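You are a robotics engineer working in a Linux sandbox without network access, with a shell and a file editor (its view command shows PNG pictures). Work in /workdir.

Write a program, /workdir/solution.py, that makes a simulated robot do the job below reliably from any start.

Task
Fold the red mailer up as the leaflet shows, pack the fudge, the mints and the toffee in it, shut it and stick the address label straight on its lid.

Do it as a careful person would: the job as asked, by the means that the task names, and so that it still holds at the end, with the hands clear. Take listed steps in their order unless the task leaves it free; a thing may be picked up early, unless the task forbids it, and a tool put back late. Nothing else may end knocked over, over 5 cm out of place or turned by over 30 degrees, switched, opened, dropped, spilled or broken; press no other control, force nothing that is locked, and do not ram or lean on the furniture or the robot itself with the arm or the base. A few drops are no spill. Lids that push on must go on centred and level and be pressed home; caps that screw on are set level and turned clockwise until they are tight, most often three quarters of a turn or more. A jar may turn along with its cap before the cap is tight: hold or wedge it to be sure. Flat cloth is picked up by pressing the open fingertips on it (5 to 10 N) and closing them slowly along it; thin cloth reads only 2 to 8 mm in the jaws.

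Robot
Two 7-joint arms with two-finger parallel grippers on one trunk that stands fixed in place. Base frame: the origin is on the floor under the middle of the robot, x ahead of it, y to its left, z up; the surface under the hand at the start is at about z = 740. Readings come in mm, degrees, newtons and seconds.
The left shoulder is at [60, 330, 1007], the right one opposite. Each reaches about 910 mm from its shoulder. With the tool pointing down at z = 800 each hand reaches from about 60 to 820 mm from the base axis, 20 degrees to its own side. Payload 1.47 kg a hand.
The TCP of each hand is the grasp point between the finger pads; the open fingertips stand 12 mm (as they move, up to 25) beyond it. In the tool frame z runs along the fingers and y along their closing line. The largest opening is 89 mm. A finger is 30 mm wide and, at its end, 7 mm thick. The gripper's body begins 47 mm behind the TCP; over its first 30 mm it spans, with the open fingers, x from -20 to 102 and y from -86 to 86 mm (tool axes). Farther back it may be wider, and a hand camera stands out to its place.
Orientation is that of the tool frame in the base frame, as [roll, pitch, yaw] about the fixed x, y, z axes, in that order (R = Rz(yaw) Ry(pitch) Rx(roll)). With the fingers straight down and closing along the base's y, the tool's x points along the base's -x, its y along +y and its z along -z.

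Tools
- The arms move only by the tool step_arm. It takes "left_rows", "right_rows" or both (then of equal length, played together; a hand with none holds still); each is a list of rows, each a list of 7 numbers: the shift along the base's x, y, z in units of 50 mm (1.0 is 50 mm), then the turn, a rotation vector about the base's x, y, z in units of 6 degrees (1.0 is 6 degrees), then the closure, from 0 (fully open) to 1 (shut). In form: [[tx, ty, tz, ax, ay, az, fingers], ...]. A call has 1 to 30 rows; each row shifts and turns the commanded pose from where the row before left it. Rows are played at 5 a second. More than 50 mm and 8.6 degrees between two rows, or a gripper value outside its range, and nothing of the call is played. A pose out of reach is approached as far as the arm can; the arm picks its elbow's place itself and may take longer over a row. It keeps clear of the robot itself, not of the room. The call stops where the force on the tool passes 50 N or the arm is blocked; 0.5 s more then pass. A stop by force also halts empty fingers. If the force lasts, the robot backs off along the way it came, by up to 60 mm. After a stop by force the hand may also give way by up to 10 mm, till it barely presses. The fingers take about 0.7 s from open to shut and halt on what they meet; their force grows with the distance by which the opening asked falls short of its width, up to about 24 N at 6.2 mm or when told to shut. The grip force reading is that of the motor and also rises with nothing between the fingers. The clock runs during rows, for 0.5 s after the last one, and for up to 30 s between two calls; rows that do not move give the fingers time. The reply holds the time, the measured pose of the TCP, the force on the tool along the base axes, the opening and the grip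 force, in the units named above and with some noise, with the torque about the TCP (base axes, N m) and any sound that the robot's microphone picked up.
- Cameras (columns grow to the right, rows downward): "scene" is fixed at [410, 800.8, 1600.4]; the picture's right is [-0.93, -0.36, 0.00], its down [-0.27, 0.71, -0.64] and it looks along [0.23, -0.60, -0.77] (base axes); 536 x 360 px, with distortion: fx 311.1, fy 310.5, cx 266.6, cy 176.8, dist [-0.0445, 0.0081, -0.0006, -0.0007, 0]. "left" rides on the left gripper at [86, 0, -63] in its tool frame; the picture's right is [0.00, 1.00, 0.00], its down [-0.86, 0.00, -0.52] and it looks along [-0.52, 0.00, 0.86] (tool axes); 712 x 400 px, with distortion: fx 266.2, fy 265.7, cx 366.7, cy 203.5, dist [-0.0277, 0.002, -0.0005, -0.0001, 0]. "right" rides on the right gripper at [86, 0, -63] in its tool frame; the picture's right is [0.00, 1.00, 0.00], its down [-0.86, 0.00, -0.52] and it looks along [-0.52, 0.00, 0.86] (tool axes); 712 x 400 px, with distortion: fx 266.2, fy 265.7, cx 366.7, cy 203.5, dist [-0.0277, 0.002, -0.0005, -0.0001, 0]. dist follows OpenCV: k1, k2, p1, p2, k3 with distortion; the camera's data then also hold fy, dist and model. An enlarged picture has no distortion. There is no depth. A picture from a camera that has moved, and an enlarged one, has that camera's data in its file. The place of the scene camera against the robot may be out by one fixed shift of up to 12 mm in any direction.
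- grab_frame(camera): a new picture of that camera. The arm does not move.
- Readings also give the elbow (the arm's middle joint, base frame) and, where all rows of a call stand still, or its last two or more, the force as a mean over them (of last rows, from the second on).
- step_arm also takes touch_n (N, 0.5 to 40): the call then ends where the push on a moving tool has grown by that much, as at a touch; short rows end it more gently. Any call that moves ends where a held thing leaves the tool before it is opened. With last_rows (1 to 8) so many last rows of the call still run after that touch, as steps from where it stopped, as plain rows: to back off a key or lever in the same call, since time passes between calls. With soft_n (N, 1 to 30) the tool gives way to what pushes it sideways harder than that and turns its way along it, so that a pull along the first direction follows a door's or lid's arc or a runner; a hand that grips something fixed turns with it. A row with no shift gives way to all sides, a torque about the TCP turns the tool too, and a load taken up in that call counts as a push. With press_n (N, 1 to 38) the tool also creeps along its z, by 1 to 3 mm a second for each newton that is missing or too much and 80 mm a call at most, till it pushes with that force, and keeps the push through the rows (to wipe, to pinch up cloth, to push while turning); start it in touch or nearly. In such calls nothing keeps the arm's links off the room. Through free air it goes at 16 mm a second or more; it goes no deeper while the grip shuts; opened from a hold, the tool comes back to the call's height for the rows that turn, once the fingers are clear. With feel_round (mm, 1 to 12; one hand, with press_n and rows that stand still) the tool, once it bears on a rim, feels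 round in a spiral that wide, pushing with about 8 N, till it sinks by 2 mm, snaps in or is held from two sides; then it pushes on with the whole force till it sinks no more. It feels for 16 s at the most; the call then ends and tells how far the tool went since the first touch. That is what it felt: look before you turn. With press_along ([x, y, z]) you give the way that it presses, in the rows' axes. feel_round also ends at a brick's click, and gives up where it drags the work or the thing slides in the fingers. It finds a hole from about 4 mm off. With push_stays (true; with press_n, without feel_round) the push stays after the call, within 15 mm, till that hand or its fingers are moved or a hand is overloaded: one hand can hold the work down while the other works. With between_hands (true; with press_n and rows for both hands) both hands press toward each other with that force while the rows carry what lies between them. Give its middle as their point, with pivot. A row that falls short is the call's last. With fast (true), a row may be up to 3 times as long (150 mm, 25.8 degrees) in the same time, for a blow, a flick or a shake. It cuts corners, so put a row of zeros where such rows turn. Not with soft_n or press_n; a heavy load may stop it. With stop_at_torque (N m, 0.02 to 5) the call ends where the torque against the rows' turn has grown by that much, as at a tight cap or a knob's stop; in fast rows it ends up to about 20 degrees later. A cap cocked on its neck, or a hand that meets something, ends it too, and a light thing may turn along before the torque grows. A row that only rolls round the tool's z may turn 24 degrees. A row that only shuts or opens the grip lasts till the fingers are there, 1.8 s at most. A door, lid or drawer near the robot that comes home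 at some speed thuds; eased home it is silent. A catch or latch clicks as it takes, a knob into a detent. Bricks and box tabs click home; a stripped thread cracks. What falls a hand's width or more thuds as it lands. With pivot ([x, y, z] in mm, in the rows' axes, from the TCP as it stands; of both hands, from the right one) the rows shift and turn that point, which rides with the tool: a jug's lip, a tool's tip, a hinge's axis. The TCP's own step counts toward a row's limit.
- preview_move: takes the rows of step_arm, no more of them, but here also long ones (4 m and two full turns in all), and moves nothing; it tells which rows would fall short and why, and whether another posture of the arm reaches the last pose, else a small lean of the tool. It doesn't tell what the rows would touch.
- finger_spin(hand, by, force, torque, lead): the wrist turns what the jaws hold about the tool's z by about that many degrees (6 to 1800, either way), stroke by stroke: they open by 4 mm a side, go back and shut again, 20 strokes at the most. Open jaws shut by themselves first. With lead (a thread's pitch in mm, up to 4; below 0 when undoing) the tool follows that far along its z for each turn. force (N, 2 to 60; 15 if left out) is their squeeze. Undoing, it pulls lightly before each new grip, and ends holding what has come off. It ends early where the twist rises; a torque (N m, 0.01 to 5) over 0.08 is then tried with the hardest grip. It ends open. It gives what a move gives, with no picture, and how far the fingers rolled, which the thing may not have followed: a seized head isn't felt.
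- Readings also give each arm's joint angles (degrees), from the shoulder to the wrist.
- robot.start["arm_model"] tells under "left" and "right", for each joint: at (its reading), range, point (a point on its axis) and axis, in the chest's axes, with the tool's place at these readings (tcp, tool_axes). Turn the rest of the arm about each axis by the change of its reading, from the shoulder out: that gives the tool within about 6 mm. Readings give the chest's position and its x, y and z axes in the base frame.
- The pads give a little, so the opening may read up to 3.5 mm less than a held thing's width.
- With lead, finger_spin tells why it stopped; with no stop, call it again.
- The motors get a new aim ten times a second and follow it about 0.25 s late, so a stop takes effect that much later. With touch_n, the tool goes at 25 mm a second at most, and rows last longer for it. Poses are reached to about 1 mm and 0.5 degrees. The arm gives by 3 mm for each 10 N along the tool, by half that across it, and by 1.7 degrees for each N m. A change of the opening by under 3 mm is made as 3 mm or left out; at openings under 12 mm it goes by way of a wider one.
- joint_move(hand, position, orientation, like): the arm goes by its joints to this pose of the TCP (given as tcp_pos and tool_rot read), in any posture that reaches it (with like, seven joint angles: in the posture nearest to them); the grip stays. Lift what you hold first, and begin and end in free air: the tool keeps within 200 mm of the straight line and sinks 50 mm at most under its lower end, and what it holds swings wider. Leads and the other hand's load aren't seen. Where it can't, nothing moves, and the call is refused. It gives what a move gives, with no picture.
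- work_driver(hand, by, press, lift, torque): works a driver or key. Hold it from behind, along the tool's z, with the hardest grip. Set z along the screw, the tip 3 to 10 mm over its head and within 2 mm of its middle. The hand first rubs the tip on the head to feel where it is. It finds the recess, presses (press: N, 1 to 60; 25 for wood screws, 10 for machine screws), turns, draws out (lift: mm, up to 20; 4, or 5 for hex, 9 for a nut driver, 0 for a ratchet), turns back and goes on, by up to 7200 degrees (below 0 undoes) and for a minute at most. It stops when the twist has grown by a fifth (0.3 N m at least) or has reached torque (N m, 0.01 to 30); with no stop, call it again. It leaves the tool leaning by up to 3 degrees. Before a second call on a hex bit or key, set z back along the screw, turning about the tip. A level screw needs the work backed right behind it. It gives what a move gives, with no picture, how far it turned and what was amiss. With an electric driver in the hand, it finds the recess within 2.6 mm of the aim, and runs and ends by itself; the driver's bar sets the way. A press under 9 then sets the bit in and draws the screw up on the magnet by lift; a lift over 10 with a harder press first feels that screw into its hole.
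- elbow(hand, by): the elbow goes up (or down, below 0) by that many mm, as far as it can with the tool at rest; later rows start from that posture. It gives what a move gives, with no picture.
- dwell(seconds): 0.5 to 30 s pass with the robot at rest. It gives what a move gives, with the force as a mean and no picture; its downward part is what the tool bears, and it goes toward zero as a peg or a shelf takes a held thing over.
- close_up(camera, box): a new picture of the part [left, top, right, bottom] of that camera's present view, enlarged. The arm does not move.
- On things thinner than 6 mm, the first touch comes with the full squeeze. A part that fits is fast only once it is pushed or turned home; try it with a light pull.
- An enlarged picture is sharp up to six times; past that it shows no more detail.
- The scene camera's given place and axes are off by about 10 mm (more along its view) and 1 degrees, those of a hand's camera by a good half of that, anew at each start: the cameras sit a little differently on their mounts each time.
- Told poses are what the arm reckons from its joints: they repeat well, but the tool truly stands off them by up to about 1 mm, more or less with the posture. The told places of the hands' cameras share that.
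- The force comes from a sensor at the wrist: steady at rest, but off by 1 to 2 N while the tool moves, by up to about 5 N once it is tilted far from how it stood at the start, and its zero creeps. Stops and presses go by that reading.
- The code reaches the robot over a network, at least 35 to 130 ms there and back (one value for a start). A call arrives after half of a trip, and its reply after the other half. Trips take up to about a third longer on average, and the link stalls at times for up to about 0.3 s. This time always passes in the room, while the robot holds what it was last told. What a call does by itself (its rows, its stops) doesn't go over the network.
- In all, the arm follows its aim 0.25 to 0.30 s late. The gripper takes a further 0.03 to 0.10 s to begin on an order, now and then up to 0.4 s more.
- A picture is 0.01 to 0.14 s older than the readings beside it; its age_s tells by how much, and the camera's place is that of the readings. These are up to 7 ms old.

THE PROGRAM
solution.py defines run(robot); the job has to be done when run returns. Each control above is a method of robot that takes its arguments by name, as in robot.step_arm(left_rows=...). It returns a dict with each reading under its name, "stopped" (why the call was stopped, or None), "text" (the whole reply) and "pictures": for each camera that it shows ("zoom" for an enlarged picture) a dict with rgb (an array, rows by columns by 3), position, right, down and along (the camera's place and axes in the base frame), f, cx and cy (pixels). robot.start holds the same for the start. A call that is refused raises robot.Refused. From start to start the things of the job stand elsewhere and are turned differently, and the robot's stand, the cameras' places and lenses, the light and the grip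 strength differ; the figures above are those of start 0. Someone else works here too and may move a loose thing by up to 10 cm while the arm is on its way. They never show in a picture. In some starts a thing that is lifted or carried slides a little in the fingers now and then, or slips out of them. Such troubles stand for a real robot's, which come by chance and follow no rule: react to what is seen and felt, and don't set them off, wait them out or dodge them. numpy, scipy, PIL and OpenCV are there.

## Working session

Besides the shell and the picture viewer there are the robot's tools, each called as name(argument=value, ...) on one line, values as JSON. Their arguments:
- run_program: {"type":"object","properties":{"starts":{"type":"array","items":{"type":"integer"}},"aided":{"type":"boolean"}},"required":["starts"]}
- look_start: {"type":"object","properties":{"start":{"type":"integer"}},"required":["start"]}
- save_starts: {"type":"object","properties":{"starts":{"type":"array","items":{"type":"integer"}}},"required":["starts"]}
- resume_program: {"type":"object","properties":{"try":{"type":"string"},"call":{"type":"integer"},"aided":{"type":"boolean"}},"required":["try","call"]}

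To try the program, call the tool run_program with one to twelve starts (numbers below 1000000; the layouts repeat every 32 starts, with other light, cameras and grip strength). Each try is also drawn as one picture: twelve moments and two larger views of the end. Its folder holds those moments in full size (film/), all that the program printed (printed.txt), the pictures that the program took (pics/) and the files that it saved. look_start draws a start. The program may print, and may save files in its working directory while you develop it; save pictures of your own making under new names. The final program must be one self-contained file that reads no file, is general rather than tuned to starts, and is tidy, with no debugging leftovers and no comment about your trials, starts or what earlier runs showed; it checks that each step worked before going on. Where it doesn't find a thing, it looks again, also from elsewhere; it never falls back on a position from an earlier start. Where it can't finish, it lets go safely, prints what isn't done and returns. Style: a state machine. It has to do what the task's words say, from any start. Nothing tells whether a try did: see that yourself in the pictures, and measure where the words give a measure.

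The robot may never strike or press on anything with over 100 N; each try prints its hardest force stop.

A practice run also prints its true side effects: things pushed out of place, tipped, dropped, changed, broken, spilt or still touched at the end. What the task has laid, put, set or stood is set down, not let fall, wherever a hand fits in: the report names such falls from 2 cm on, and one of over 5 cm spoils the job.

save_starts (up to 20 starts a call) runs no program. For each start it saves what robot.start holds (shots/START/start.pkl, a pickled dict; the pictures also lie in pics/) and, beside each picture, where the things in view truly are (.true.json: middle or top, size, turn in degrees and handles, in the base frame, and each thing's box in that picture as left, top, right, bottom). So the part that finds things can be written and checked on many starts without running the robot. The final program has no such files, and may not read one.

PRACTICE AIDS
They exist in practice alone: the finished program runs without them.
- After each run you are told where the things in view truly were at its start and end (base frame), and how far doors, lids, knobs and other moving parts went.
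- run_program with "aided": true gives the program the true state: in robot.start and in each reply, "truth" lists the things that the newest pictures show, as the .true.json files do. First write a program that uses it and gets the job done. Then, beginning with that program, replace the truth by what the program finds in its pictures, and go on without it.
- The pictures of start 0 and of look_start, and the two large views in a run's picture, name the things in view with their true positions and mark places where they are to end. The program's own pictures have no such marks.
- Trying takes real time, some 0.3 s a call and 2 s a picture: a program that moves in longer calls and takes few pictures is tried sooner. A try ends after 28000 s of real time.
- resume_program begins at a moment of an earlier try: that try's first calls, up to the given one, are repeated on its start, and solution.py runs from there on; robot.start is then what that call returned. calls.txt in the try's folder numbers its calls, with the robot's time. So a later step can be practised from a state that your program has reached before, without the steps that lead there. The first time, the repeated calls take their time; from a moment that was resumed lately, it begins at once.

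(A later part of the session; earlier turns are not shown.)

```bash
cd /workdir && python3 build.py most=4 && cat tail_dev.py && cat build.py
```

```text
# ================================================================== development harness
import pickle, base64, time, traceback, zlib
np.set_printoptions(suppress=True, linewidth=200, precision=1)
TN = {"front": "front wall", "back": "back wall", "lid": "lid", "flap": "tuck flap"}
for _h in HANDS:
    TN.update({f"{_h} front ear": f"{_h} front ear", f"{_h} back ear": f"{_h} back ear", f"{_h} wing": f"{_h} lid wing",
               f"{_h} outer": f"{_h} outer wall", f"{_h} top": f"{_h} wall top", f"{_h} inner": f"{_h} inner wall"})
def _short(c): return c.replace("left ", "L").replace("right ", "R").replace("front ear", "fe").replace("back ear", "be")
class Proxy:
    def __init__(s, robot, n):
        s.r, s.n, s.start, s.Refused, s.T, s.now, s.clock = robot, n, dict(robot.start), robot.Refused, {}, {}, robot.start["clock"]
        s.log = open("log.txt", "w"); s.job = None
    def __getattr__(s, name):
        def call(**k):
            import sys
            f = sys._getframe(1); where = []
            while f:
                if f.f_code.co_name not in ("play", "move", "follow", "run", "wrapped", "<listcomp>", "<module>", "<lambda>") and "self" in f.f_locals and isinstance(f.f_locals["self"], (Cell, Hands)):
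                    where.append(f"{f.f_code.co_name}:{f.f_lineno}")
                f = f.f_back
            s.n += 1
            try: r = getattr(s.r, name)(**k)
            except s.Refused as e:
                print(s.n, "REFUSED", name, e, file=s.log, flush=True); raise
            s.clock = r.get("clock", s.clock)
            for t in r.get("truth", []): s.T[t["name"]] = s.now[t["name"]] = t
            line = f"{s.n} {s.clock:.0f}s {name[:5]} {' '.join(where[::-1])}"
            if name != "grab_frame":
                for h in HANDS:
                    if h + "_rows" in k or k.get("hand") == h:
                        F = s.job.frame if s.job.box else ROOM; a = Rotation.from_euler("xyz", r[h + "_tool_rot"], degrees=True).as_matrix(); g = r[h + "_finger_gap"]
                        line += f" |{h[0]} {F.local(np.array(r[h + '_tcp_pos']) + a[:, 2] * finger_reach(min(g, 88.7))).round()} F{(F.axes.T @ np.array(r.get(h + '_mean force', r[h + '_force']))).round()} g{g:.1f}" + (" q" + str(np.array(r[h + "_joint angles"]).round().astype(int)).replace("  ", " ") if r["stopped"] else "")
                notes = [l for l in r["text"].split("\n") if not l.startswith(("left_", "right_", "chest", "clock", "left joints", "right joints")) and "changed by as much" not in l and "stops so far" not in l]
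                if notes: line += " NOTE " + " / ".join(x[:150] for x in notes)
            else: line += " " + k["camera"]
            print(line, file=s.log, flush=True)
            return r
        return call
_fit = fit_mailer
def fit_mailer(views, state, choices):
    out = _fit(views, state, choices); MET.append(int(100 * out[1])); FITS.append((JOB[0].robot.n, len(views), dict(state), choices, (dict(out[0]), out[1]), dict(JOB[0].robot.now))); return out
MET, FITS, JOB = [], [], []
KEEP = ("mounts", "box", "edge", "easel", "label", "sweets", "packed", "unsure", "places", "labelled", "done", "visits")
def report(job):
    P = job.robot; o = ""
    if job.box and MET:
        b = job.box; t = P.now.get("red mailer"); o += f" met{MET} ({b['x']:.0f},{b['y']:.0f},{b['yaw']:.0f})"
        if t: o += f" err({b['x'] - t['centre'][0]:.0f},{b['y'] - t['centre'][1]:.0f},{wrap(b['yaw'] - t['yaw']):.0f})"
        for c in CREASES:
            t = P.now.get("red mailer " + TN[c]); v = t and t["now"]
            if abs(b[c] - SHOWN.get(c, (0, 0))[0]) > 5 or (t and abs(v - SHOWN.get(c, (0, 0))[1]) > 5):
                o += f" {_short(c)}={b[c]:.0f}" + (f"/{v:.0f}" if t else ""); SHOWN[c] = (b[c], v if t else b[c])
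    MET.clear(); P.now.clear(); return o
SHOWN = {}
def run(robot):
    saved = pickle.loads(zlib.decompress(base64.b64decode(RESUME))) if RESUME else None
    P = Proxy(robot, saved["n"] if saved else 0)
    if saved: P.start["arm_model"], P.start["chest position"] = saved["model"]
    job = P.job = Job(P); JOB[:] = [job]; snaps = {}
    if saved:
        for k in KEEP:
            if k in saved["job"]: setattr(job, k, saved["job"][k])
        if job.places: job.places = [Frame(*p) for p in job.places]
        job.hands.aim = {h: Pose(*p) for h, p in saved["aim"].items()}
    for name in [n for n, f in vars(Job).items() if callable(f)]:
        def wrapit(name, f):
            def wrapped(*a, **k):
                if name == "decide":
                    d = {k: getattr(job, k) for k in KEEP if hasattr(job, k)}
                    if d["places"]: d["places"] = [(p.x, p.y, p.yaw) for p in d["places"]]
                    snaps[P.n] = pickle.dumps(dict(n=P.n, job=d, aim={h: tuple(p) for h, p in job.hands.aim.items()}, model=(P.start["arm_model"], P.start["chest position"])))
                    pickle.dump(snaps, open("snaps.pkl", "wb")); pickle.dump(FITS, open("fits.pkl", "wb"))
                    o = report(job)
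                    if o: print("   ", o)
                    if STOP and STOP in job.done or sum(job.visits[g[0]] > MOST for g in job.goals()): return None
                elif name in STATES:
                    o = report(job)
                    if o: print("   ", o)
                    print(f"{P.n} {P.clock:.0f}s {name}")
                return f(*a, **k)
            wrapped.__name__ = name
            return wrapped
        if name == "decide" or name in STATES: setattr(job, name, wrapit(name, getattr(job, name)))
    try:
        if saved: job.watch()
        job.run()
    except Exception: print(traceback.format_exc()[-900:])
    print("end", P.n, P.clock, report(job))
STATES = "survey clear_table place_blank lift_lid crease_back crease_front fold_ears fold_side pack fold_wing shut_lid stick_label recover check_label".split()
"""build.py [final] | [stop=GOAL] [resume=RUN:CALL]"""
import sys,dev,glob,pickle,base64,zlib
a=dict(x.split('=') if '=' in x else (x,1) for x in sys.argv[1:])
s=dev.core()
if 'final' not in a:
    R=''
    if 'resume' in a:
        r,c=a['resume'].split(':'); d=glob.glob(f'/workdir/runs/{r}*')[0]
        R=base64.b64encode(zlib.compress(pickle.load(open(d+'/snaps.pkl','rb'))[int(c)])).decode(); print(d,'resume call',int(c)-sum('REFUSED' in l and int(l.split()[0])<=int(c) for l in open(d+'/log.txt')))
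    s+=open('/workdir/tail_dev.py').read()+f"STOP={a.get('stop','')!r}\nRESUME={R!r}\nMOST={a.get('most',4)}\n"
    if 'extra' in a: s+=open(a['extra']).read()
open('/workdir/solution.py','w').write(s); compile(s,'s','exec')
```

run_program(starts=[1,2,5,14,15,26,28,30], aided=true)

```text
start 1: the program ran to its end; ended at 886 s after 405 calls; force stops 0; side effects: none; picture: runs/062_start1/film.png
truly, at the start (base frame, mm): red mailer middle [462.0, -129.0, 741.0], turned -127.0 degrees; fudge middle [385.0, 335.0, 749.0], turned -103.0 degrees; red mailer inside top [466.0, -132.0, 743.0], turned -127.0 degrees; mints middle [342.0, 212.0, 749.0], turned -90.0 degrees; toffee middle [461.0, -408.0, 749.0], turned 131.0 degrees; address label middle [575.0, -445.0, 810.0], turned -104.0 degrees; red mailer left front ear middle [469.0, 23.0, 741.0], turned to -0.0 degrees (shut 90.0, open 0.0); red mailer right back ear middle [456.0, -282.0, 741.0], turned to 0.0 degrees (shut 90.0, open 0.0); red mailer right lid wing middle [535.0, -326.0, 741.0], turned to 0.0 degrees (shut 90.0, open 0.0); red mailer right outer wall middle [383.0, -235.0, 741.0], turned to -0.0 degrees (shut 90.0, open 0.0); red mailer left wall top middle [561.0, 2.0, 741.0], turned to 0.0 degrees (shut 90.0, open 0.0); red mailer left outer wall middle [542.0, -23.0, 741.0], turned to -0.0 degrees (shut 90.0, open 0.0); red mailer back wall middle [533.0, -182.0, 741.0], turned to -0.0 degrees (shut 90.0, open 0.0); red mailer right wall top middle [363.0, -261.0, 741.0], turned to 0.0 degrees (shut 90.0, open 0.0); red mailer left inner wall middle [580.0, 28.0, 741.0], turned to 0.0 degrees (shut 90.0, open 0.0); red mailer lid middle [602.0, -234.0, 741.0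], turned to -0.0 degrees (shut 90.0, open 0.0)
truly, at the end (base frame, mm): address label middle [354.0, -18.0, 800.0], turned -90.0 degrees; red mailer right wall top middle [352.0, -101.0, 799.0], turned to 90.6 degrees (shut 90.0, open 0.0); red mailer left wall top middle [351.0, 99.0, 800.0], turned to 88.6 degrees (shut 90.0, open 0.0); mailer leaflet middle [636.0, 345.0, 873.0], turned -109.0 degrees; red mailer right outer wall middle [352.0, -105.0, 771.0], turned to 89.5 degrees (shut 90.0, open 0.0); red mailer left outer wall middle [351.0, 102.0, 771.0], turned to 89.5 degrees (shut 90.0, open 0.0); red mailer right lid wing middle [353.0, -93.0, 776.0], turned to 90.1 degrees (shut 90.0, open 0.0); red mailer left lid wing middle [351.0, 91.0, 776.0], turned to 90.3 degrees (shut 90.0, open 0.0); red mailer right inner wall middle [352.0, -98.0, 771.0], turned to 88.7 degrees (shut 90.0, open 0.0); red mailer left inner wall middle [351.0, 95.0, 771.0], turned to 90.7 degrees (shut 90.0, open 0.0); red mailer lid middle [352.0, -1.0, 797.0], turned to 91.5 degrees (shut 90.0, open 0.0); label stand middle [584.0, -447.0, 775.0], turned -104.0 degrees; red mailer back wall middle [410.0, -1.0, 771.0], turned to 90.8 degrees (shut 90.0, open 0.0); red mailer front wall middle [292.0, -2.0, 770.0], turned to 89.3 degrees (shut 90.0, open 0.0)
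truly, parts that move: red mailer left front ear turns from 90 (shut) to 0 (open) degrees: -0 at the start, -75.7 to 172 on the way, 89.5 at the end; red mailer right back ear turns from 90 (shut) to 0 (open) degrees: 0 at the start, -38.2 to 168 on the way, 89.5 at the end; red mailer right lid wing turns from 90 (shut) to 0 (open) degrees: 0 at the start, 0 to 172 on the way, 90.1 at the end; red mailer right outer wall turns from 90 (shut) to 0 (open) degrees: -0 at the start, -0 to 90.5 on the way, 89.5 at the end; red mailer left wall top turns from 90 (shut) to 0 (open) degrees: 0 at the start, -0.6 to 90.3 on the way, 88.6 at the end; red mailer left outer wall turns from 90 (shut) to 0 (open) degrees: -0 at the start, -0.1 to 90.5 on the way, 89.5 at the end; red mailer back wall turns from 90 (shut) to 0 (open) degrees: -0 at the start, -1.5 to 152.4 on the way, 90.8 at the end; red mailer right wall top turns from 90 (shut) to 0 (open) degrees: 0 at the start, 0 to 96.1 on the way, 90.6 at the end
0 0s survey
9 10s clear_table
19 31s clear_table
29 45s clear_table
29 45s place_blank
     met[98, 98, 99, 97, 98] (356,-20,-92) err(0,-0,1)
68 103s lift_lid
     met[89] (355,-19,-91) err(0,0,-0) back=43/44
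82 145s crease_back
     met[97] (348,-20,-93) err(0,-1,-0) back=86/86 Lbe=-18/-18 Rbe=-18/-18
97 182s crease_front
     met[93] (347,-17,-96) err(-1,-0,-0) front=85/85 Lfe=-37/-36 Rfe=-36/-36
118 236s fold_ears
     met[84, 94] (352,1,-90) err(0,-0,0) Rfe=90/90 Rbe=89/87
148 310s fold_ears
     met[93] (353,1,-90) err(1,0,0) Lfe=90/90 Lbe=90/88
175 379s fold_side
     met[87] (353,1,-90) err(1,-1,0) Louter=90/90 Ltop=86/89 Linner=94/90
203 443s fold_side
     met[88] (356,-0,-89) err(0,-0,-0) Router=90/90 Rtop=86/91 Rinner=94/88
240 525s pack
     met[89] (356,-0,-89) err(0,-0,-0)
259 563s pack
pack: the toffee slipped out
268 579s recover
     met[89] (356,-0,-89) err(0,-0,-0)
274 589s pack
     met[90] (356,-1,-89) err(0,-1,-0)
293 627s pack
     met[91, 87] (356,-0,-89) err(0,-0,-0)
321 689s fold_wing
     met[87] (359,-1,-89) err(-0,-0,0) Rwing=75/90
337 730s fold_wing
     met[85] (361,-0,-89) err(-0,-0,0) Lwing=75/90
353 771s shut_lid
     met[95] (355,-2,-89) err(-0,-1,-0) front=91/89 back=91/91 lid=89/91 flap=72/88
371 820s stick_label
     met[98] (354,-1,-89) err(3,-0,1)
401 879s check_label
     met[97] (351,-2,-89) err(-0,-1,1)
The mailer is packed, shut and labelled.
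end 405 886.2

start 2: the program ran to its end; ended at 797 s after 361 calls; force stops 0; side effects: none; picture: runs/062_start2/film.png
truly, at the start (base frame, mm): red mailer middle [487.0, -31.0, 741.0], turned -88.0 degrees; fudge middle [689.0, 143.0, 749.0], turned 165.0 degrees; red mailer inside top [491.0, -31.0, 743.0], turned -88.0 degrees; mints middle [512.0, 328.0, 749.0], turned -133.0 degrees; toffee middle [421.0, -529.0, 749.0], turned -149.0 degrees; address label middle [547.0, -385.0, 810.0], turned -67.0 degrees; red mailer left outer wall middle [483.0, 102.0, 741.0], turned to -0.0 degrees (shut 90.0, open 0.0); red mailer left wall top middle [482.0, 134.0, 741.0], turned to 0.0 degrees (shut 90.0, open 0.0); red mailer left front ear middle [396.0, 92.0, 741.0], turned to -0.0 degrees (shut 90.0, open 0.0); red mailer left inner wall middle [481.0, 166.0, 741.0], turned to 0.0 degrees (shut 90.0, open 0.0); red mailer left back ear middle [570.0, 98.0, 741.0], turned to 0.0 degrees (shut 90.0, open 0.0); red mailer right inner wall middle [493.0, -227.0, 741.0], turned to 0.0 degrees (shut 90.0, open 0.0); label stand middle [555.0, -381.0, 775.0], turned -67.0 degrees; red mailer right wall top middle [492.0, -196.0, 741.0], turned to 0.0 degrees (shut 90.0, open 0.0); red mailer front wall middle [399.0, -34.0, 741.0], turned to 0.0 degrees (shut 90.0, open 0.0); red mailer right outer wall middle [491.0, -163.0, 741.0], turned to -0.0 degrees (shut 90.0, open 0.0)
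truly, at the end (base frame, mm): address label middle [381.0, -20.0, 799.0], turned -84.0 degrees; red mailer right wall top middle [388.0, -101.0, 799.0], turned to 91.5 degrees (shut 90.0, open 0.0); red mailer left wall top middle [369.0, 99.0, 800.0], turned to 87.1 degrees (shut 90.0, open 0.0); red mailer right outer wall middle [388.0, -104.0, 771.0], turned to 89.5 degrees (shut 90.0, open 0.0); red mailer left outer wall middle [369.0, 102.0, 771.0], turned to 89.5 degrees (shut 90.0, open 0.0); red mailer right lid wing middle [388.0, -92.0, 776.0], turned to 90.1 degrees (shut 90.0, open 0.0); red mailer left lid wing middle [370.0, 91.0, 776.0], turned to 89.5 degrees (shut 90.0, open 0.0); red mailer right inner wall middle [388.0, -97.0, 771.0], turned to 87.8 degrees (shut 90.0, open 0.0); red mailer left inner wall middle [369.0, 95.0, 771.0], turned to 92.2 degrees (shut 90.0, open 0.0); label stand middle [555.0, -381.0, 775.0], turned -67.0 degrees; red mailer lid middle [379.0, -1.0, 797.0], turned to 91.5 degrees (shut 90.0, open 0.0); red mailer back wall middle [437.0, 5.0, 771.0], turned to 90.8 degrees (shut 90.0, open 0.0); red mailer front wall middle [319.0, -6.0, 770.0], turned to 89.3 degrees (shut 90.0, open 0.0)
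truly, parts that move: red mailer left outer wall turns from 90 (shut) to 0 (open) degrees: -0 at the start, -0 to 90.4 on the way, 89.5 at the end; red mailer left wall top turns from 90 (shut) to 0 (open) degrees: 0 at the start, -0.5 to 87.4 on the way, 87.1 at the end; red mailer left front ear turns from 90 (shut) to 0 (open) degrees: -0 at the start, -76.5 to 172 on the way, 89.5 at the end; red mailer left inner wall turns from 90 (shut) to 0 (open) degrees: 0 at the start, 0 to 108.7 on the way, 92.2 at the end; red mailer left back ear turns from 90 (shut) to 0 (open) degrees: 0 at the start, -34.2 to 167.2 on the way, 89.5 at the end; red mailer right inner wall turns from 90 (shut) to 0 (open) degrees: 0 at the start, 0 to 100.4 on the way, 87.8 at the end; red mailer right wall top turns from 90 (shut) to 0 (open) degrees: 0 at the start, 0 to 93.8 on the way, 91.5 at the end; red mailer front wall turns from 90 (shut) to 0 (open) degrees: 0 at the start, -4.2 to 160.7 on the way, 89.3 at the end
0 0s survey
9 10s clear_table
19 29s clear_table
19 29s place_blank
     met[98, 98, 97, 98] (401,-0,-90) err(-0,-0,-0)
49 68s lift_lid
     met[89] (396,0,-87) err(-0,-1,1) back=42/43 lid=1/9
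65 112s crease_back
     met[97] (387,-1,-90) err(0,-1,-0) back=85/151 lid=1/1 Lbe=-14/-15 Rbe=-15/-15
80 150s crease_front
     met[96] (384,0,-87) err(-0,1,-0) front=85/85 back=82/83 Lfe=-35/-36 Rfe=-36/-36
101 202s fold_ears
     met[95] (384,1,-87) err(-1,1,0) Rfe=90/90 Rbe=91/87
124 263s fold_ears
     met[95] (385,2,-86) err(-0,1,1) Lfe=90/90 Lbe=89/87
147 324s fold_side
     met[86] (387,1,-86) err(1,-0,-0) back=88/88 Louter=90/90 Ltop=86/87 Linner=94/92
180 396s fold_side
     met[88] (387,2,-86) err(1,2,-0) Router=90/90 Rtop=86/92 Rinner=94/88
208 460s pack
     met[89] (386,2,-86) err(0,2,-0)
227 500s pack
     met[89] (386,2,-86) err(0,2,-0)
245 536s pack
     met[89, 89] (386,2,-86) err(-0,1,-0)
275 599s fold_wing
     met[87] (388,2,-86) err(-1,2,0) Rwing=100/90
291 640s fold_wing
     met[82] (391,3,-86) err(-0,2,0) Lwing=90/90
307 680s shut_lid
     met[96] (380,1,-84) err(-1,1,-0) front=90/89 lid=89/91 flap=88/88
325 729s stick_label
     met[98] (380,-1,-84) err(2,-0,1)
357 791s check_label
     met[95] (378,0,-84) err(0,1,1)
The mailer is packed, shut and labelled.
end 361 797.2

start 5: the program ran to its end; ended at 849 s after 371 calls; force stops 0; side effects: none; picture: runs/062_start5/film.png
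truly, at the start (base frame, mm): red mailer middle [547.0, -64.0, 741.0], turned -86.0 degrees; fudge middle [487.0, 246.0, 749.0], turned 78.0 degrees; red mailer inside top [551.0, -63.0, 743.0], turned -86.0 degrees; mints middle [707.0, 182.0, 749.0], turned 172.0 degrees; toffee middle [523.0, -378.0, 749.0], turned -129.0 degrees; address label middle [690.0, -278.0, 810.0], turned -83.0 degrees; red mailer right inner wall middle [561.0, -260.0, 741.0], turned to 0.0 degrees (shut 90.0, open 0.0); label stand middle [699.0, -277.0, 775.0], turned -83.0 degrees; red mailer right wall top middle [559.0, -228.0, 741.0], turned to 0.0 degrees (shut 90.0, open 0.0); red mailer right outer wall middle [556.0, -196.0, 741.0], turned to -0.0 degrees (shut 90.0, open 0.0); red mailer right back ear middle [643.0, -184.0, 741.0], turned to 0.0 degrees (shut 90.0, open 0.0); red mailer right front ear middle [469.0, -195.0, 741.0], turned to -0.0 degrees (shut 90.0, open 0.0); red mailer left front ear middle [452.0, 56.0, 741.0], turned to -0.0 degrees (shut 90.0, open 0.0); red mailer left wall top middle [536.0, 101.0, 741.0], turned to 0.0 degrees (shut 90.0, open 0.0); red mailer left outer wall middle [538.0, 69.0, 741.0], turned to -0.0 degrees (shut 90.0, open 0.0); red mailer left inner wall middle [534.0, 133.0, 741.0], turned to 0.0 degrees (shut 90.0, open 0.0)
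truly, at the end (base frame, mm): address label middle [436.0, -21.0, 799.0], turned -87.0 degrees; red mailer right wall top middle [443.0, -103.0, 800.0], turned to 90.2 degrees (shut 90.0, open 0.0); red mailer left wall top middle [432.0, 97.0, 799.0], turned to 90.8 degrees (shut 90.0, open 0.0); red mailer right outer wall middle [443.0, -106.0, 771.0], turned to 89.5 degrees (shut 90.0, open 0.0); red mailer left outer wall middle [432.0, 101.0, 771.0], turned to 89.5 degrees (shut 90.0, open 0.0); red mailer right lid wing middle [443.0, -94.0, 776.0], turned to 90.2 degrees (shut 90.0, open 0.0); red mailer left lid wing middle [433.0, 89.0, 776.0], turned to 90.4 degrees (shut 90.0, open 0.0); red mailer right inner wall middle [443.0, -99.0, 771.0], turned to 89.1 degrees (shut 90.0, open 0.0); red mailer left inner wall middle [433.0, 94.0, 771.0], turned to 88.5 degrees (shut 90.0, open 0.0); red mailer lid middle [438.0, -3.0, 797.0], turned to 91.5 degrees (shut 90.0, open 0.0); red mailer front wall middle [378.0, -6.0, 770.0], turned to 89.3 degrees (shut 90.0, open 0.0); red mailer tuck flap middle [381.0, -6.0, 769.0], turned to 88.0 degrees (shut 90.0, open 0.0); red mailer back wall middle [496.0, 0.0, 771.0], turned to 90.8 degrees (shut 90.0, open 0.0); label stand middle [699.0, -277.0, 775.0], turned -83.0 degrees
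truly, parts that move: red mailer right inner wall turns from 90 (shut) to 0 (open) degrees: 0 at the start, 0 to 98.7 on the way, 89.1 at the end; red mailer right wall top turns from 90 (shut) to 0 (open) degrees: 0 at the start, 0 to 95.4 on the way, 90.2 at the end; red mailer right outer wall turns from 90 (shut) to 0 (open) degrees: -0 at the start, -0 to 90.4 on the way, 89.5 at the end; red mailer right back ear turns from 90 (shut) to 0 (open) degrees: 0 at the start, -34.5 to 165.6 on the way, 89.5 at the end; red mailer right front ear turns from 90 (shut) to 0 (open) degrees: -0 at the start, -75.6 to 172 on the way, 89.5 at the end; red mailer left front ear turns from 90 (shut) to 0 (open) degrees: -0 at the start, -75.6 to 172 on the way, 89.5 at the end; red mailer left wall top turns from 90 (shut) to 0 (open) degrees: 0 at the start, -0.5 to 91 on the way, 90.8 at the end; red mailer left outer wall turns from 90 (shut) to 0 (open) degrees: -0 at the start, -0.2 to 90.5 on the way, 89.5 at the end
0 0s survey
9 10s clear_table
19 31s clear_table
19 31s place_blank
     met[97, 98, 98, 97] (451,-1,-90) err(1,-1,0)
49 73s lift_lid
     met[90] (449,0,-89) err(0,0,0) back=43/44 lid=1/9
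63 115s crease_back
     met[94] (441,-1,-91) err(0,-1,-0) back=85/86 lid=0/1 Lbe=-16/-15 Rbe=-17/-15
80 157s crease_front
     met[93] (436,-3,-88) err(-0,-1,-0) front=85/85 Lfe=-36/-36 Rfe=-36/-36
101 211s fold_ears
     met[92] (437,-3,-88) err(0,-1,0) Rfe=90/91 Rbe=90/86
124 274s fold_ears
     met[91] (439,-4,-88) err(1,-2,0) Lfe=90/91 Lbe=89/87
147 336s fold_side
     met[87] (440,-3,-87) err(1,-1,1) Louter=90/90 Ltop=86/91 Linner=94/88
180 411s fold_side
     met[89] (441,-3,-87) err(1,-1,-0) Router=90/90 Rtop=86/90 Rinner=94/89
208 477s pack
     met[89] (441,-3,-87) err(0,-1,-0)
227 518s pack
pack: the toffee slipped out
234 531s recover
     met[90] (441,-3,-87) err(0,-1,-0)
238 538s pack
     met[90] (441,-3,-87) err(0,-1,-0)
255 574s pack
     met[89, 88] (441,-3,-87) err(0,-1,-0)
285 643s fold_wing
     met[86] (444,-2,-87) err(1,-0,-0) Rwing=76/90
301 685s fold_wing
     met[84] (448,-2,-87) err(1,-1,-0) Lwing=89/90
317 726s shut_lid
     met[83] (441,-2,-87) err(-0,-1,0) front=90/89 back=91/91 lid=89/91 flap=76/88
337 782s stick_label
     met[97] (441,-2,-87) err(3,1,-0)
367 842s check_label
     met[80] (438,-4,-87) err(0,-1,0)
The mailer is packed, shut and labelled.
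end 371 848.5

start 14: the program ran to its end; ended at 949 s after 426 calls; force stops 0; side effects: none; picture: runs/062_start14/film.png
truly, at the start (base frame, mm): red mailer middle [530.0, -134.0, 741.0], turned 145.0 degrees; fudge middle [424.0, 160.0, 749.0], turned 177.0 degrees; red mailer inside top [528.0, -137.0, 743.0], turned 145.0 degrees; mints middle [663.0, 190.0, 749.0], turned 35.0 degrees; toffee middle [507.0, -533.0, 749.0], turned 74.0 degrees; address label middle [678.0, -417.0, 810.0], turned -128.0 degrees; red mailer tuck flap middle [382.0, -344.0, 741.0], turned to -0.0 degrees (shut 90.0, open 0.0); red mailer lid middle [430.0, -277.0, 741.0], turned to -0.0 degrees (shut 90.0, open 0.0); red mailer left lid wing middle [522.0, -343.0, 741.0], turned to 0.0 degrees (shut 90.0, open 0.0); red mailer right lid wing middle [336.0, -212.0, 741.0], turned to 0.0 degrees (shut 90.0, open 0.0); red mailer back wall middle [480.0, -206.0, 741.0], turned to -0.0 degrees (shut 90.0, open 0.0); red mailer right inner wall middle [370.0, -21.0, 741.0], turned to 0.0 degrees (shut 90.0, open 0.0); red mailer right wall top middle [396.0, -39.0, 741.0], turned to 0.0 degrees (shut 90.0, open 0.0); red mailer right front ear middle [478.0, 9.0, 741.0], turned to -0.0 degrees (shut 90.0, open 0.0); red mailer left back ear middle [583.0, -278.0, 741.0], turned to 0.0 degrees (shut 90.0, open 0.0); red mailer right outer wall middle [422.0, -58.0, 741.0], turned to -0.0 degrees (shut 90.0, open 0.0)
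truly, at the end (base frame, mm): red mailer middle [345.0, 0.0, 741.0], turned -97.0 degrees; mints middle [325.0, 0.0, 752.0], turned -7.0 degrees; address label middle [678.0, -417.0, 810.0], turned -128.0 degrees; red mailer left wall top middle [357.0, 99.0, 800.0], turned to 89.0 degrees (shut 90.0, open 0.0); red mailer right wall top middle [332.0, -99.0, 800.0], turned to 88.3 degrees (shut 90.0, open 0.0); red mailer left lid wing middle [354.0, 92.0, 790.0], turned to 89.7 degrees (shut 90.0, open 0.0); red mailer right lid wing middle [331.0, -92.0, 790.0], turned to 88.6 degrees (shut 90.0, open 0.0); red mailer left outer wall middle [357.0, 103.0, 771.0], turned to 89.5 degrees (shut 90.0, open 0.0); red mailer right outer wall middle [332.0, -103.0, 771.0], turned to 89.5 degrees (shut 90.0, open 0.0); red mailer lid middle [348.0, 0.0, 811.0], turned to 79.0 degrees (shut 90.0, open 0.0); red mailer tuck flap middle [290.0, 7.0, 797.0], turned to 97.5 degrees (shut 90.0, open 0.0); red mailer back wall middle [403.0, -7.0, 771.0], turned to 89.4 degrees (shut 90.0, open 0.0); red mailer front wall middle [286.0, 7.0, 770.0], turned to 89.3 degrees (shut 90.0, open 0.0); label stand middle [685.0, -423.0, 775.0], turned -128.0 degrees
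truly, parts that move: red mailer tuck flap turns from 90 (shut) to 0 (open) degrees: -0 at the start, -1.2 to 100.3 on the way, 97.5 at the end; red mailer lid turns from 90 (shut) to 0 (open) degrees: -0 at the start, -0.3 to 79.3 on the way, 79 at the end; red mailer left lid wing turns from 90 (shut) to 0 (open) degrees: 0 at the start, 0 to 172 on the way, 89.7 at the end; red mailer right lid wing turns from 90 (shut) to 0 (open) degrees: 0 at the start, 0 to 172 on the way, 88.6 at the end; red mailer back wall turns from 90 (shut) to 0 (open) degrees: -0 at the start, -1.3 to 151.2 on the way, 89.4 at the end; red mailer right inner wall turns from 90 (shut) to 0 (open) degrees: 0 at the start, 0 to 110.2 on the way, 90.9 at the end; red mailer right wall top turns from 90 (shut) to 0 (open) degrees: 0 at the start, -0.5 to 94.6 on the way, 88.3 at the end; red mailer right front ear turns from 90 (shut) to 0 (open) degrees: -0 at the start, -76.5 to 172 on the way, 89.5 at the end
0 0s survey
11 16s clear_table
21 38s clear_table
21 38s place_blank
     met[98, 96, 95, 96, 96, 97, 95, 95] (405,0,-92) err(-0,0,-0)
94 164s lift_lid
     met[85] (402,-1,-94) err(-0,-0,-1) back=43/44
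110 209s crease_back
     met[95] (394,0,-91) err(-0,-1,-0) back=85/151 Lbe=-17/-15 Rbe=-15/-15
125 247s crease_front
     met[92] (390,-2,-89) err(0,-0,-1) front=86/86 back=83/83 Lfe=-37/-36 Rfe=-36/-36
144 298s fold_ears
     met[90] (391,-3,-89) err(0,-1,-1) Rfe=89/91 Rbe=89/86
167 359s fold_ears
     met[89] (392,-3,-89) err(1,-0,-0) Lfe=90/91 Lbe=90/87
190 421s fold_side
     met[84] (394,-3,-90) err(1,-0,-1) Louter=90/90 Ltop=86/90 Linner=94/90
224 496s fold_side
     met[85] (397,-4,-90) err(-0,-0,-1) back=89/89 Router=90/90 Rtop=86/89 Rinner=94/91
259 574s pack
     met[80] (397,-5,-90) err(-0,-1,-1)
278 613s pack
     met[81] (397,-5,-90) err(-0,-1,-1)
295 649s pack
     met[81, 81] (397,-5,-90) err(0,-1,-1)
325 716s fold_wing
     met[77] (398,-4,-90) err(0,-1,-0) Rwing=82/90
341 757s fold_wing
     met[68] (402,-3,-91) err(1,-1,-1) Lwing=75/90
357 799s shut_lid
     met[91] (378,-1,-91) err(0,-1,-0) lid=76/76 flap=95/100
378 851s shut_lid
     met[88] (365,1,-92) err(-0,-1,-1)
389 873s shut_lid
     met[93] (354,-1,-94) err(0,-1,-1) flap=87/98
401 898s shut_lid
     met[88] (351,-1,-95) err(-0,-1,-1)
413 923s shut_lid
     met[90] (345,-1,-97) err(-0,-1,-0) flap=94/98
Not done: shut the lid, stick on the label
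end 426 949.3

start 15: the program ran to its end; ended at 920 s after 410 calls; force stops 0; side effects: none; picture: runs/062_start15/film.png
truly, at the start (base frame, mm): red mailer middle [526.0, 27.0, 741.0], turned 39.0 degrees; fudge middle [585.0, 421.0, 749.0], turned 143.0 degrees; red mailer inside top [524.0, 30.0, 743.0], turned 39.0 degrees; mints middle [421.0, 439.0, 749.0], turned 155.0 degrees; toffee middle [486.0, -304.0, 749.0], turned -34.0 degrees; address label middle [674.0, -188.0, 810.0], turned -84.0 degrees; red mailer left front ear middle [484.0, -120.0, 741.0], turned to -0.0 degrees (shut 90.0, open 0.0); red mailer left inner wall middle [374.0, -98.0, 741.0], turned to 0.0 degrees (shut 90.0, open 0.0); red mailer left wall top middle [399.0, -77.0, 741.0], turned to 0.0 degrees (shut 90.0, open 0.0); red mailer left outer wall middle [424.0, -57.0, 741.0], turned to -0.0 degrees (shut 90.0, open 0.0); red mailer lid middle [415.0, 162.0, 741.0], turned to -0.0 degrees (shut 90.0, open 0.0); red mailer tuck flap middle [363.0, 226.0, 741.0], turned to -0.0 degrees (shut 90.0, open 0.0); red mailer right lid wing middle [502.0, 235.0, 741.0], turned to 0.0 degrees (shut 90.0, open 0.0); red mailer back wall middle [470.0, 95.0, 741.0], turned to -0.0 degrees (shut 90.0, open 0.0); red mailer left back ear middle [374.0, 14.0, 741.0], turned to 0.0 degrees (shut 90.0, open 0.0); red mailer front wall middle [582.0, -41.0, 741.0], turned to 0.0 degrees (shut 90.0, open 0.0)
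truly, at the end (base frame, mm): address label middle [407.0, -20.0, 799.0], turned -89.0 degrees; red mailer right wall top middle [406.0, -102.0, 799.0], turned to 92.0 degrees (shut 90.0, open 0.0); red mailer left wall top middle [404.0, 99.0, 800.0], turned to 87.5 degrees (shut 90.0, open 0.0); red mailer right outer wall middle [407.0, -105.0, 771.0], turned to 89.5 degrees (shut 90.0, open 0.0); red mailer left outer wall middle [404.0, 102.0, 771.0], turned to 89.5 degrees (shut 90.0, open 0.0); red mailer right lid wing middle [407.0, -94.0, 776.0], turned to 90.0 degrees (shut 90.0, open 0.0); red mailer left lid wing middle [404.0, 90.0, 776.0], turned to 89.9 degrees (shut 90.0, open 0.0); red mailer right inner wall middle [406.0, -98.0, 771.0], turned to 87.3 degrees (shut 90.0, open 0.0); red mailer left inner wall middle [404.0, 95.0, 771.0], turned to 91.8 degrees (shut 90.0, open 0.0); red mailer lid middle [406.0, -2.0, 797.0], turned to 91.5 degrees (shut 90.0, open 0.0); red mailer front wall middle [346.0, -2.0, 770.0], turned to 89.3 degrees (shut 90.0, open 0.0); red mailer back wall middle [464.0, -1.0, 771.0], turned to 90.8 degrees (shut 90.0, open 0.0); label stand middle [683.0, -187.0, 775.0], turned -84.0 degrees
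truly, parts that move: red mailer left front ear turns from 90 (shut) to 0 (open) degrees: -0 at the start, -76.2 to 172 on the way, 89.5 at the end; red mailer left inner wall turns from 90 (shut) to 0 (open) degrees: 0 at the start, 0 to 107 on the way, 91.8 at the end; red mailer left wall top turns from 90 (shut) to 0 (open) degrees: 0 at the start, 0 to 89.2 on the way, 87.5 at the end; red mailer left outer wall turns from 90 (shut) to 0 (open) degrees: -0 at the start, -0 to 90.5 on the way, 89.5 at the end; red mailer lid turns from 90 (shut) to 0 (open) degrees: -0 at the start, -0.5 to 91.5 on the way, 91.5 at the end; red mailer tuck flap turns from 90 (shut) to 0 (open) degrees: -0 at the start, -0.6 to 99.8 on the way, 88 at the end; red mailer right lid wing turns from 90 (shut) to 0 (open) degrees: 0 at the start, 0 to 172 on the way, 90 at the end; red mailer back wall turns from 90 (shut) to 0 (open) degrees: -0 at the start, -1.5 to 151.5 on the way, 90.8 at the end
0 0s survey
9 9s clear_table
9 9s place_blank
     met[86, 92, 94, 92, 92, 90, 92, 95] (405,19,-88) err(0,0,0)
93 164s lift_lid
     met[87] (404,17,-89) err(-0,0,-0) back=42/44
107 204s crease_back
     met[90] (395,19,-87) err(0,-0,0) back=85/85 Lbe=-15/-15 Rbe=-17/-15
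126 256s crease_front
     met[88] (392,17,-84) err(0,0,0) front=85/85 Lfe=-36/-36 Rfe=-36/-36
147 310s fold_ears
     met[78, 88] (418,0,-90) err(-0,0,0) Rfe=90/90 Rbe=89/88
173 375s fold_ears
     met[88] (419,-1,-90) err(-0,-1,0) Lfe=89/91 Lbe=89/86
196 438s fold_side
     met[89] (420,-1,-90) err(-0,-1,0) Louter=90/90 Ltop=86/88 Linner=94/91
229 512s fold_side
     met[91] (421,-1,-90) err(1,-0,0) Router=90/90 Rtop=86/92 Rinner=94/87
258 579s pack
     met[94] (421,-1,-90) err(1,0,0)
276 617s pack
     met[91] (420,-1,-90) err(0,0,0)
295 655s pack
     met[91, 88] (421,-0,-90) err(1,-0,0)
324 719s fold_wing
     met[88] (421,0,-89) err(0,0,-0) Rwing=91/90
340 760s fold_wing
     met[87] (423,0,-89) err(0,0,-0) Lwing=95/90
356 801s shut_lid
     met[98] (410,-1,-89) err(0,0,-0) front=91/89 back=90/91 lid=89/91 flap=74/89
376 856s stick_label
     met[98] (410,0,-90) err(5,2,-1)
406 914s check_label
     met[85] (406,-2,-89) err(1,0,-0)
The mailer is packed, shut and labelled.
end 410 920.4

start 26: the program ran to its end; ended at 830 s after 381 calls; force stops 0; side effects: none; picture: runs/062_start26/film.png
truly, at the start (base frame, mm): red mailer middle [436.0, -88.0, 741.0], turned -83.0 degrees; fudge middle [440.0, 352.0, 749.0], turned -116.0 degrees; red mailer inside top [440.0, -88.0, 743.0], turned -83.0 degrees; mints middle [634.0, 150.0, 749.0], turned 111.0 degrees; toffee middle [737.0, -238.0, 749.0], turned 58.0 degrees; address label middle [578.0, -375.0, 810.0], turned -68.0 degrees; red mailer left inner wall middle [413.0, 107.0, 741.0], turned to 0.0 degrees (shut 90.0, open 0.0); red mailer left wall top middle [417.0, 75.0, 741.0], turned to 0.0 degrees (shut 90.0, open 0.0); red mailer left outer wall middle [421.0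, 43.0, 741.0], turned to -0.0 degrees (shut 90.0, open 0.0); red mailer left back ear middle [507.0, 47.0, 741.0], turned to 0.0 degrees (shut 90.0, open 0.0); red mailer right front ear middle [364.0, -223.0, 741.0], turned to -0.0 degrees (shut 90.0, open 0.0); red mailer right outer wall middle [451.0, -220.0, 741.0], turned to -0.0 degrees (shut 90.0, open 0.0); red mailer right wall top middle [455.0, -252.0, 741.0], turned to 0.0 degrees (shut 90.0, open 0.0); red mailer right inner wall middle [458.0, -284.0, 741.0], turned to 0.0 degrees (shut 90.0, open 0.0); red mailer left front ear middle [335.0, 27.0, 741.0], turned to -0.0 degrees (shut 90.0, open 0.0); red mailer left lid wing middle [597.0, 44.0, 741.0], turned to 0.0 degrees (shut 90.0, open 0.0)
truly, at the end (base frame, mm): address label middle [391.0, -28.0, 799.0], turned -90.0 degrees; red mailer right wall top middle [389.0, -106.0, 799.0], turned to 90.7 degrees (shut 90.0, open 0.0); red mailer left wall top middle [387.0, 94.0, 800.0], turned to 85.0 degrees (shut 90.0, open 0.0); red mailer right outer wall middle [389.0, -109.0, 771.0], turned to 89.5 degrees (shut 90.0, open 0.0); red mailer right lid wing middle [389.0, -98.0, 776.0], turned to 89.8 degrees (shut 90.0, open 0.0); red mailer right inner wall middle [389.0, -102.0, 771.0], turned to 88.6 degrees (shut 90.0, open 0.0); red mailer left outer wall middle [387.0, 98.0, 771.0], turned to 89.5 degrees (shut 90.0, open 0.0); red mailer left lid wing middle [388.0, 86.0, 776.0], turned to 89.9 degrees (shut 90.0, open 0.0); red mailer left inner wall middle [387.0, 90.0, 772.0], turned to 94.3 degrees (shut 90.0, open 0.0); label stand middle [586.0, -371.0, 775.0], turned -68.0 degrees; red mailer lid middle [389.0, -6.0, 797.0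], turned to 91.5 degrees (shut 90.0, open 0.0); red mailer back wall middle [447.0, -5.0, 771.0], turned to 90.8 degrees (shut 90.0, open 0.0); red mailer front wall middle [329.0, -6.0, 770.0], turned to 89.3 degrees (shut 90.0, open 0.0)
truly, parts that move: red mailer left inner wall turns from 90 (shut) to 0 (open) degrees: 0 at the start, 0 to 114.9 on the way, 94.3 at the end; red mailer left wall top turns from 90 (shut) to 0 (open) degrees: 0 at the start, -0.5 to 86.5 on the way, 85 at the end; red mailer left outer wall turns from 90 (shut) to 0 (open) degrees: -0 at the start, -0.2 to 90.5 on the way, 89.5 at the end; red mailer left back ear turns from 90 (shut) to 0 (open) degrees: 0 at the start, -36.3 to 167.3 on the way, 89.5 at the end; red mailer right front ear turns from 90 (shut) to 0 (open) degrees: -0 at the start, -75.4 to 172 on the way, 89.5 at the end; red mailer right outer wall turns from 90 (shut) to 0 (open) degrees: -0 at the start, -0 to 90.5 on the way, 89.5 at the end; red mailer right wall top turns from 90 (shut) to 0 (open) degrees: 0 at the start, 0 to 95.2 on the way, 90.7 at the end; red mailer right inner wall turns from 90 (shut) to 0 (open) degrees: 0 at the start, 0 to 100.6 on the way, 88.6 at the end
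0 0s survey
9 10s clear_table
19 28s clear_table
29 41s clear_table
29 41s place_blank
     met[99, 99, 99, 98] (404,-1,-90) err(-0,0,-0)
59 82s lift_lid
     met[92] (403,0,-89) err(0,-1,0) back=44/44 lid=1/9
73 122s crease_back
     met[97] (395,-1,-92) err(1,-1,0) back=85/85 lid=1/1 Lbe=-16/-16 Rbe=-16/-16
88 160s crease_front
     met[96] (391,-2,-88) err(0,0,-0) front=85/85 Lfe=-35/-36 Rfe=-36/-36
107 210s fold_ears
     met[94] (392,-3,-88) err(-0,-1,-0) Rfe=90/90 Rbe=90/87
130 270s fold_ears
     met[92] (392,-4,-88) err(0,0,-0) Lfe=90/90 Lbe=89/87
153 333s fold_side
     met[91] (393,-4,-88) err(1,-0,-0) front=89/90 Louter=90/90 Ltop=86/85 Linner=94/94
192 417s fold_side
     met[92] (393,-3,-88) err(0,1,-0) Router=90/90 Rtop=86/91 Rinner=94/88
220 482s pack
     met[89] (394,-4,-89) err(1,-0,-1)
239 520s pack
249 535s pack
     met[86] (394,-4,-89) err(1,-0,-1)
266 569s pack
     met[89, 88] (394,-4,-89) err(-0,-0,-1)
295 633s fold_wing
     met[85] (397,-4,-89) err(1,1,0) Rwing=96/90
311 673s fold_wing
     met[81] (399,-5,-89) err(0,0,0) Lwing=95/90
327 714s shut_lid
     met[96] (395,-5,-88) err(0,-0,-0) back=91/91 lid=89/91 flap=88/88
347 766s stick_label
     met[99] (395,-7,-89) err(7,-1,0)
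377 823s check_label
     met[95] (389,-6,-90) err(1,-0,-1)
The mailer is packed, shut and labelled.
end 381 829.9

start 28: the program ran to its end; ended at 702 s after 320 calls; force stops 0; side effects: none; picture: runs/062_start28/film.png
truly, at the start (base frame, mm): red mailer middle [552.0, 88.0, 741.0], turned -99.0 degrees; fudge middle [599.0, 371.0, 749.0], turned 62.0 degrees; red mailer inside top [556.0, 88.0, 743.0], turned -99.0 degrees; mints middle [439.0, 373.0, 749.0], turned 116.0 degrees; toffee middle [562.0, -316.0, 749.0], turned 132.0 degrees; address label middle [699.0, -251.0, 810.0], turned -123.0 degrees; red mailer right inner wall middle [520.0, -106.0, 741.0], turned to 0.0 degrees (shut 90.0, open 0.0); red mailer right wall top middle [525.0, -74.0, 741.0], turned to 0.0 degrees (shut 90.0, open 0.0); red mailer right front ear middle [446.0, -22.0, 741.0], turned to -0.0 degrees (shut 90.0, open 0.0); red mailer right outer wall middle [531.0, -42.0, 741.0], turned to -0.0 degrees (shut 90.0, open 0.0); red mailer left front ear middle [488.0, 227.0, 741.0], turned to -0.0 degrees (shut 90.0, open 0.0); red mailer left outer wall middle [574.0, 219.0, 741.0], turned to -0.0 degrees (shut 90.0, open 0.0); red mailer left wall top middle [579.0, 251.0, 741.0], turned to 0.0 degrees (shut 90.0, open 0.0); red mailer left inner wall middle [585.0, 282.0, 741.0], turned to 0.0 degrees (shut 90.0, open 0.0); red mailer right back ear middle [617.0, -50.0, 741.0], turned to 0.0 degrees (shut 90.0, open 0.0); red mailer front wall middle [466.0, 103.0, 741.0], turned to 0.0 degrees (shut 90.0, open 0.0)
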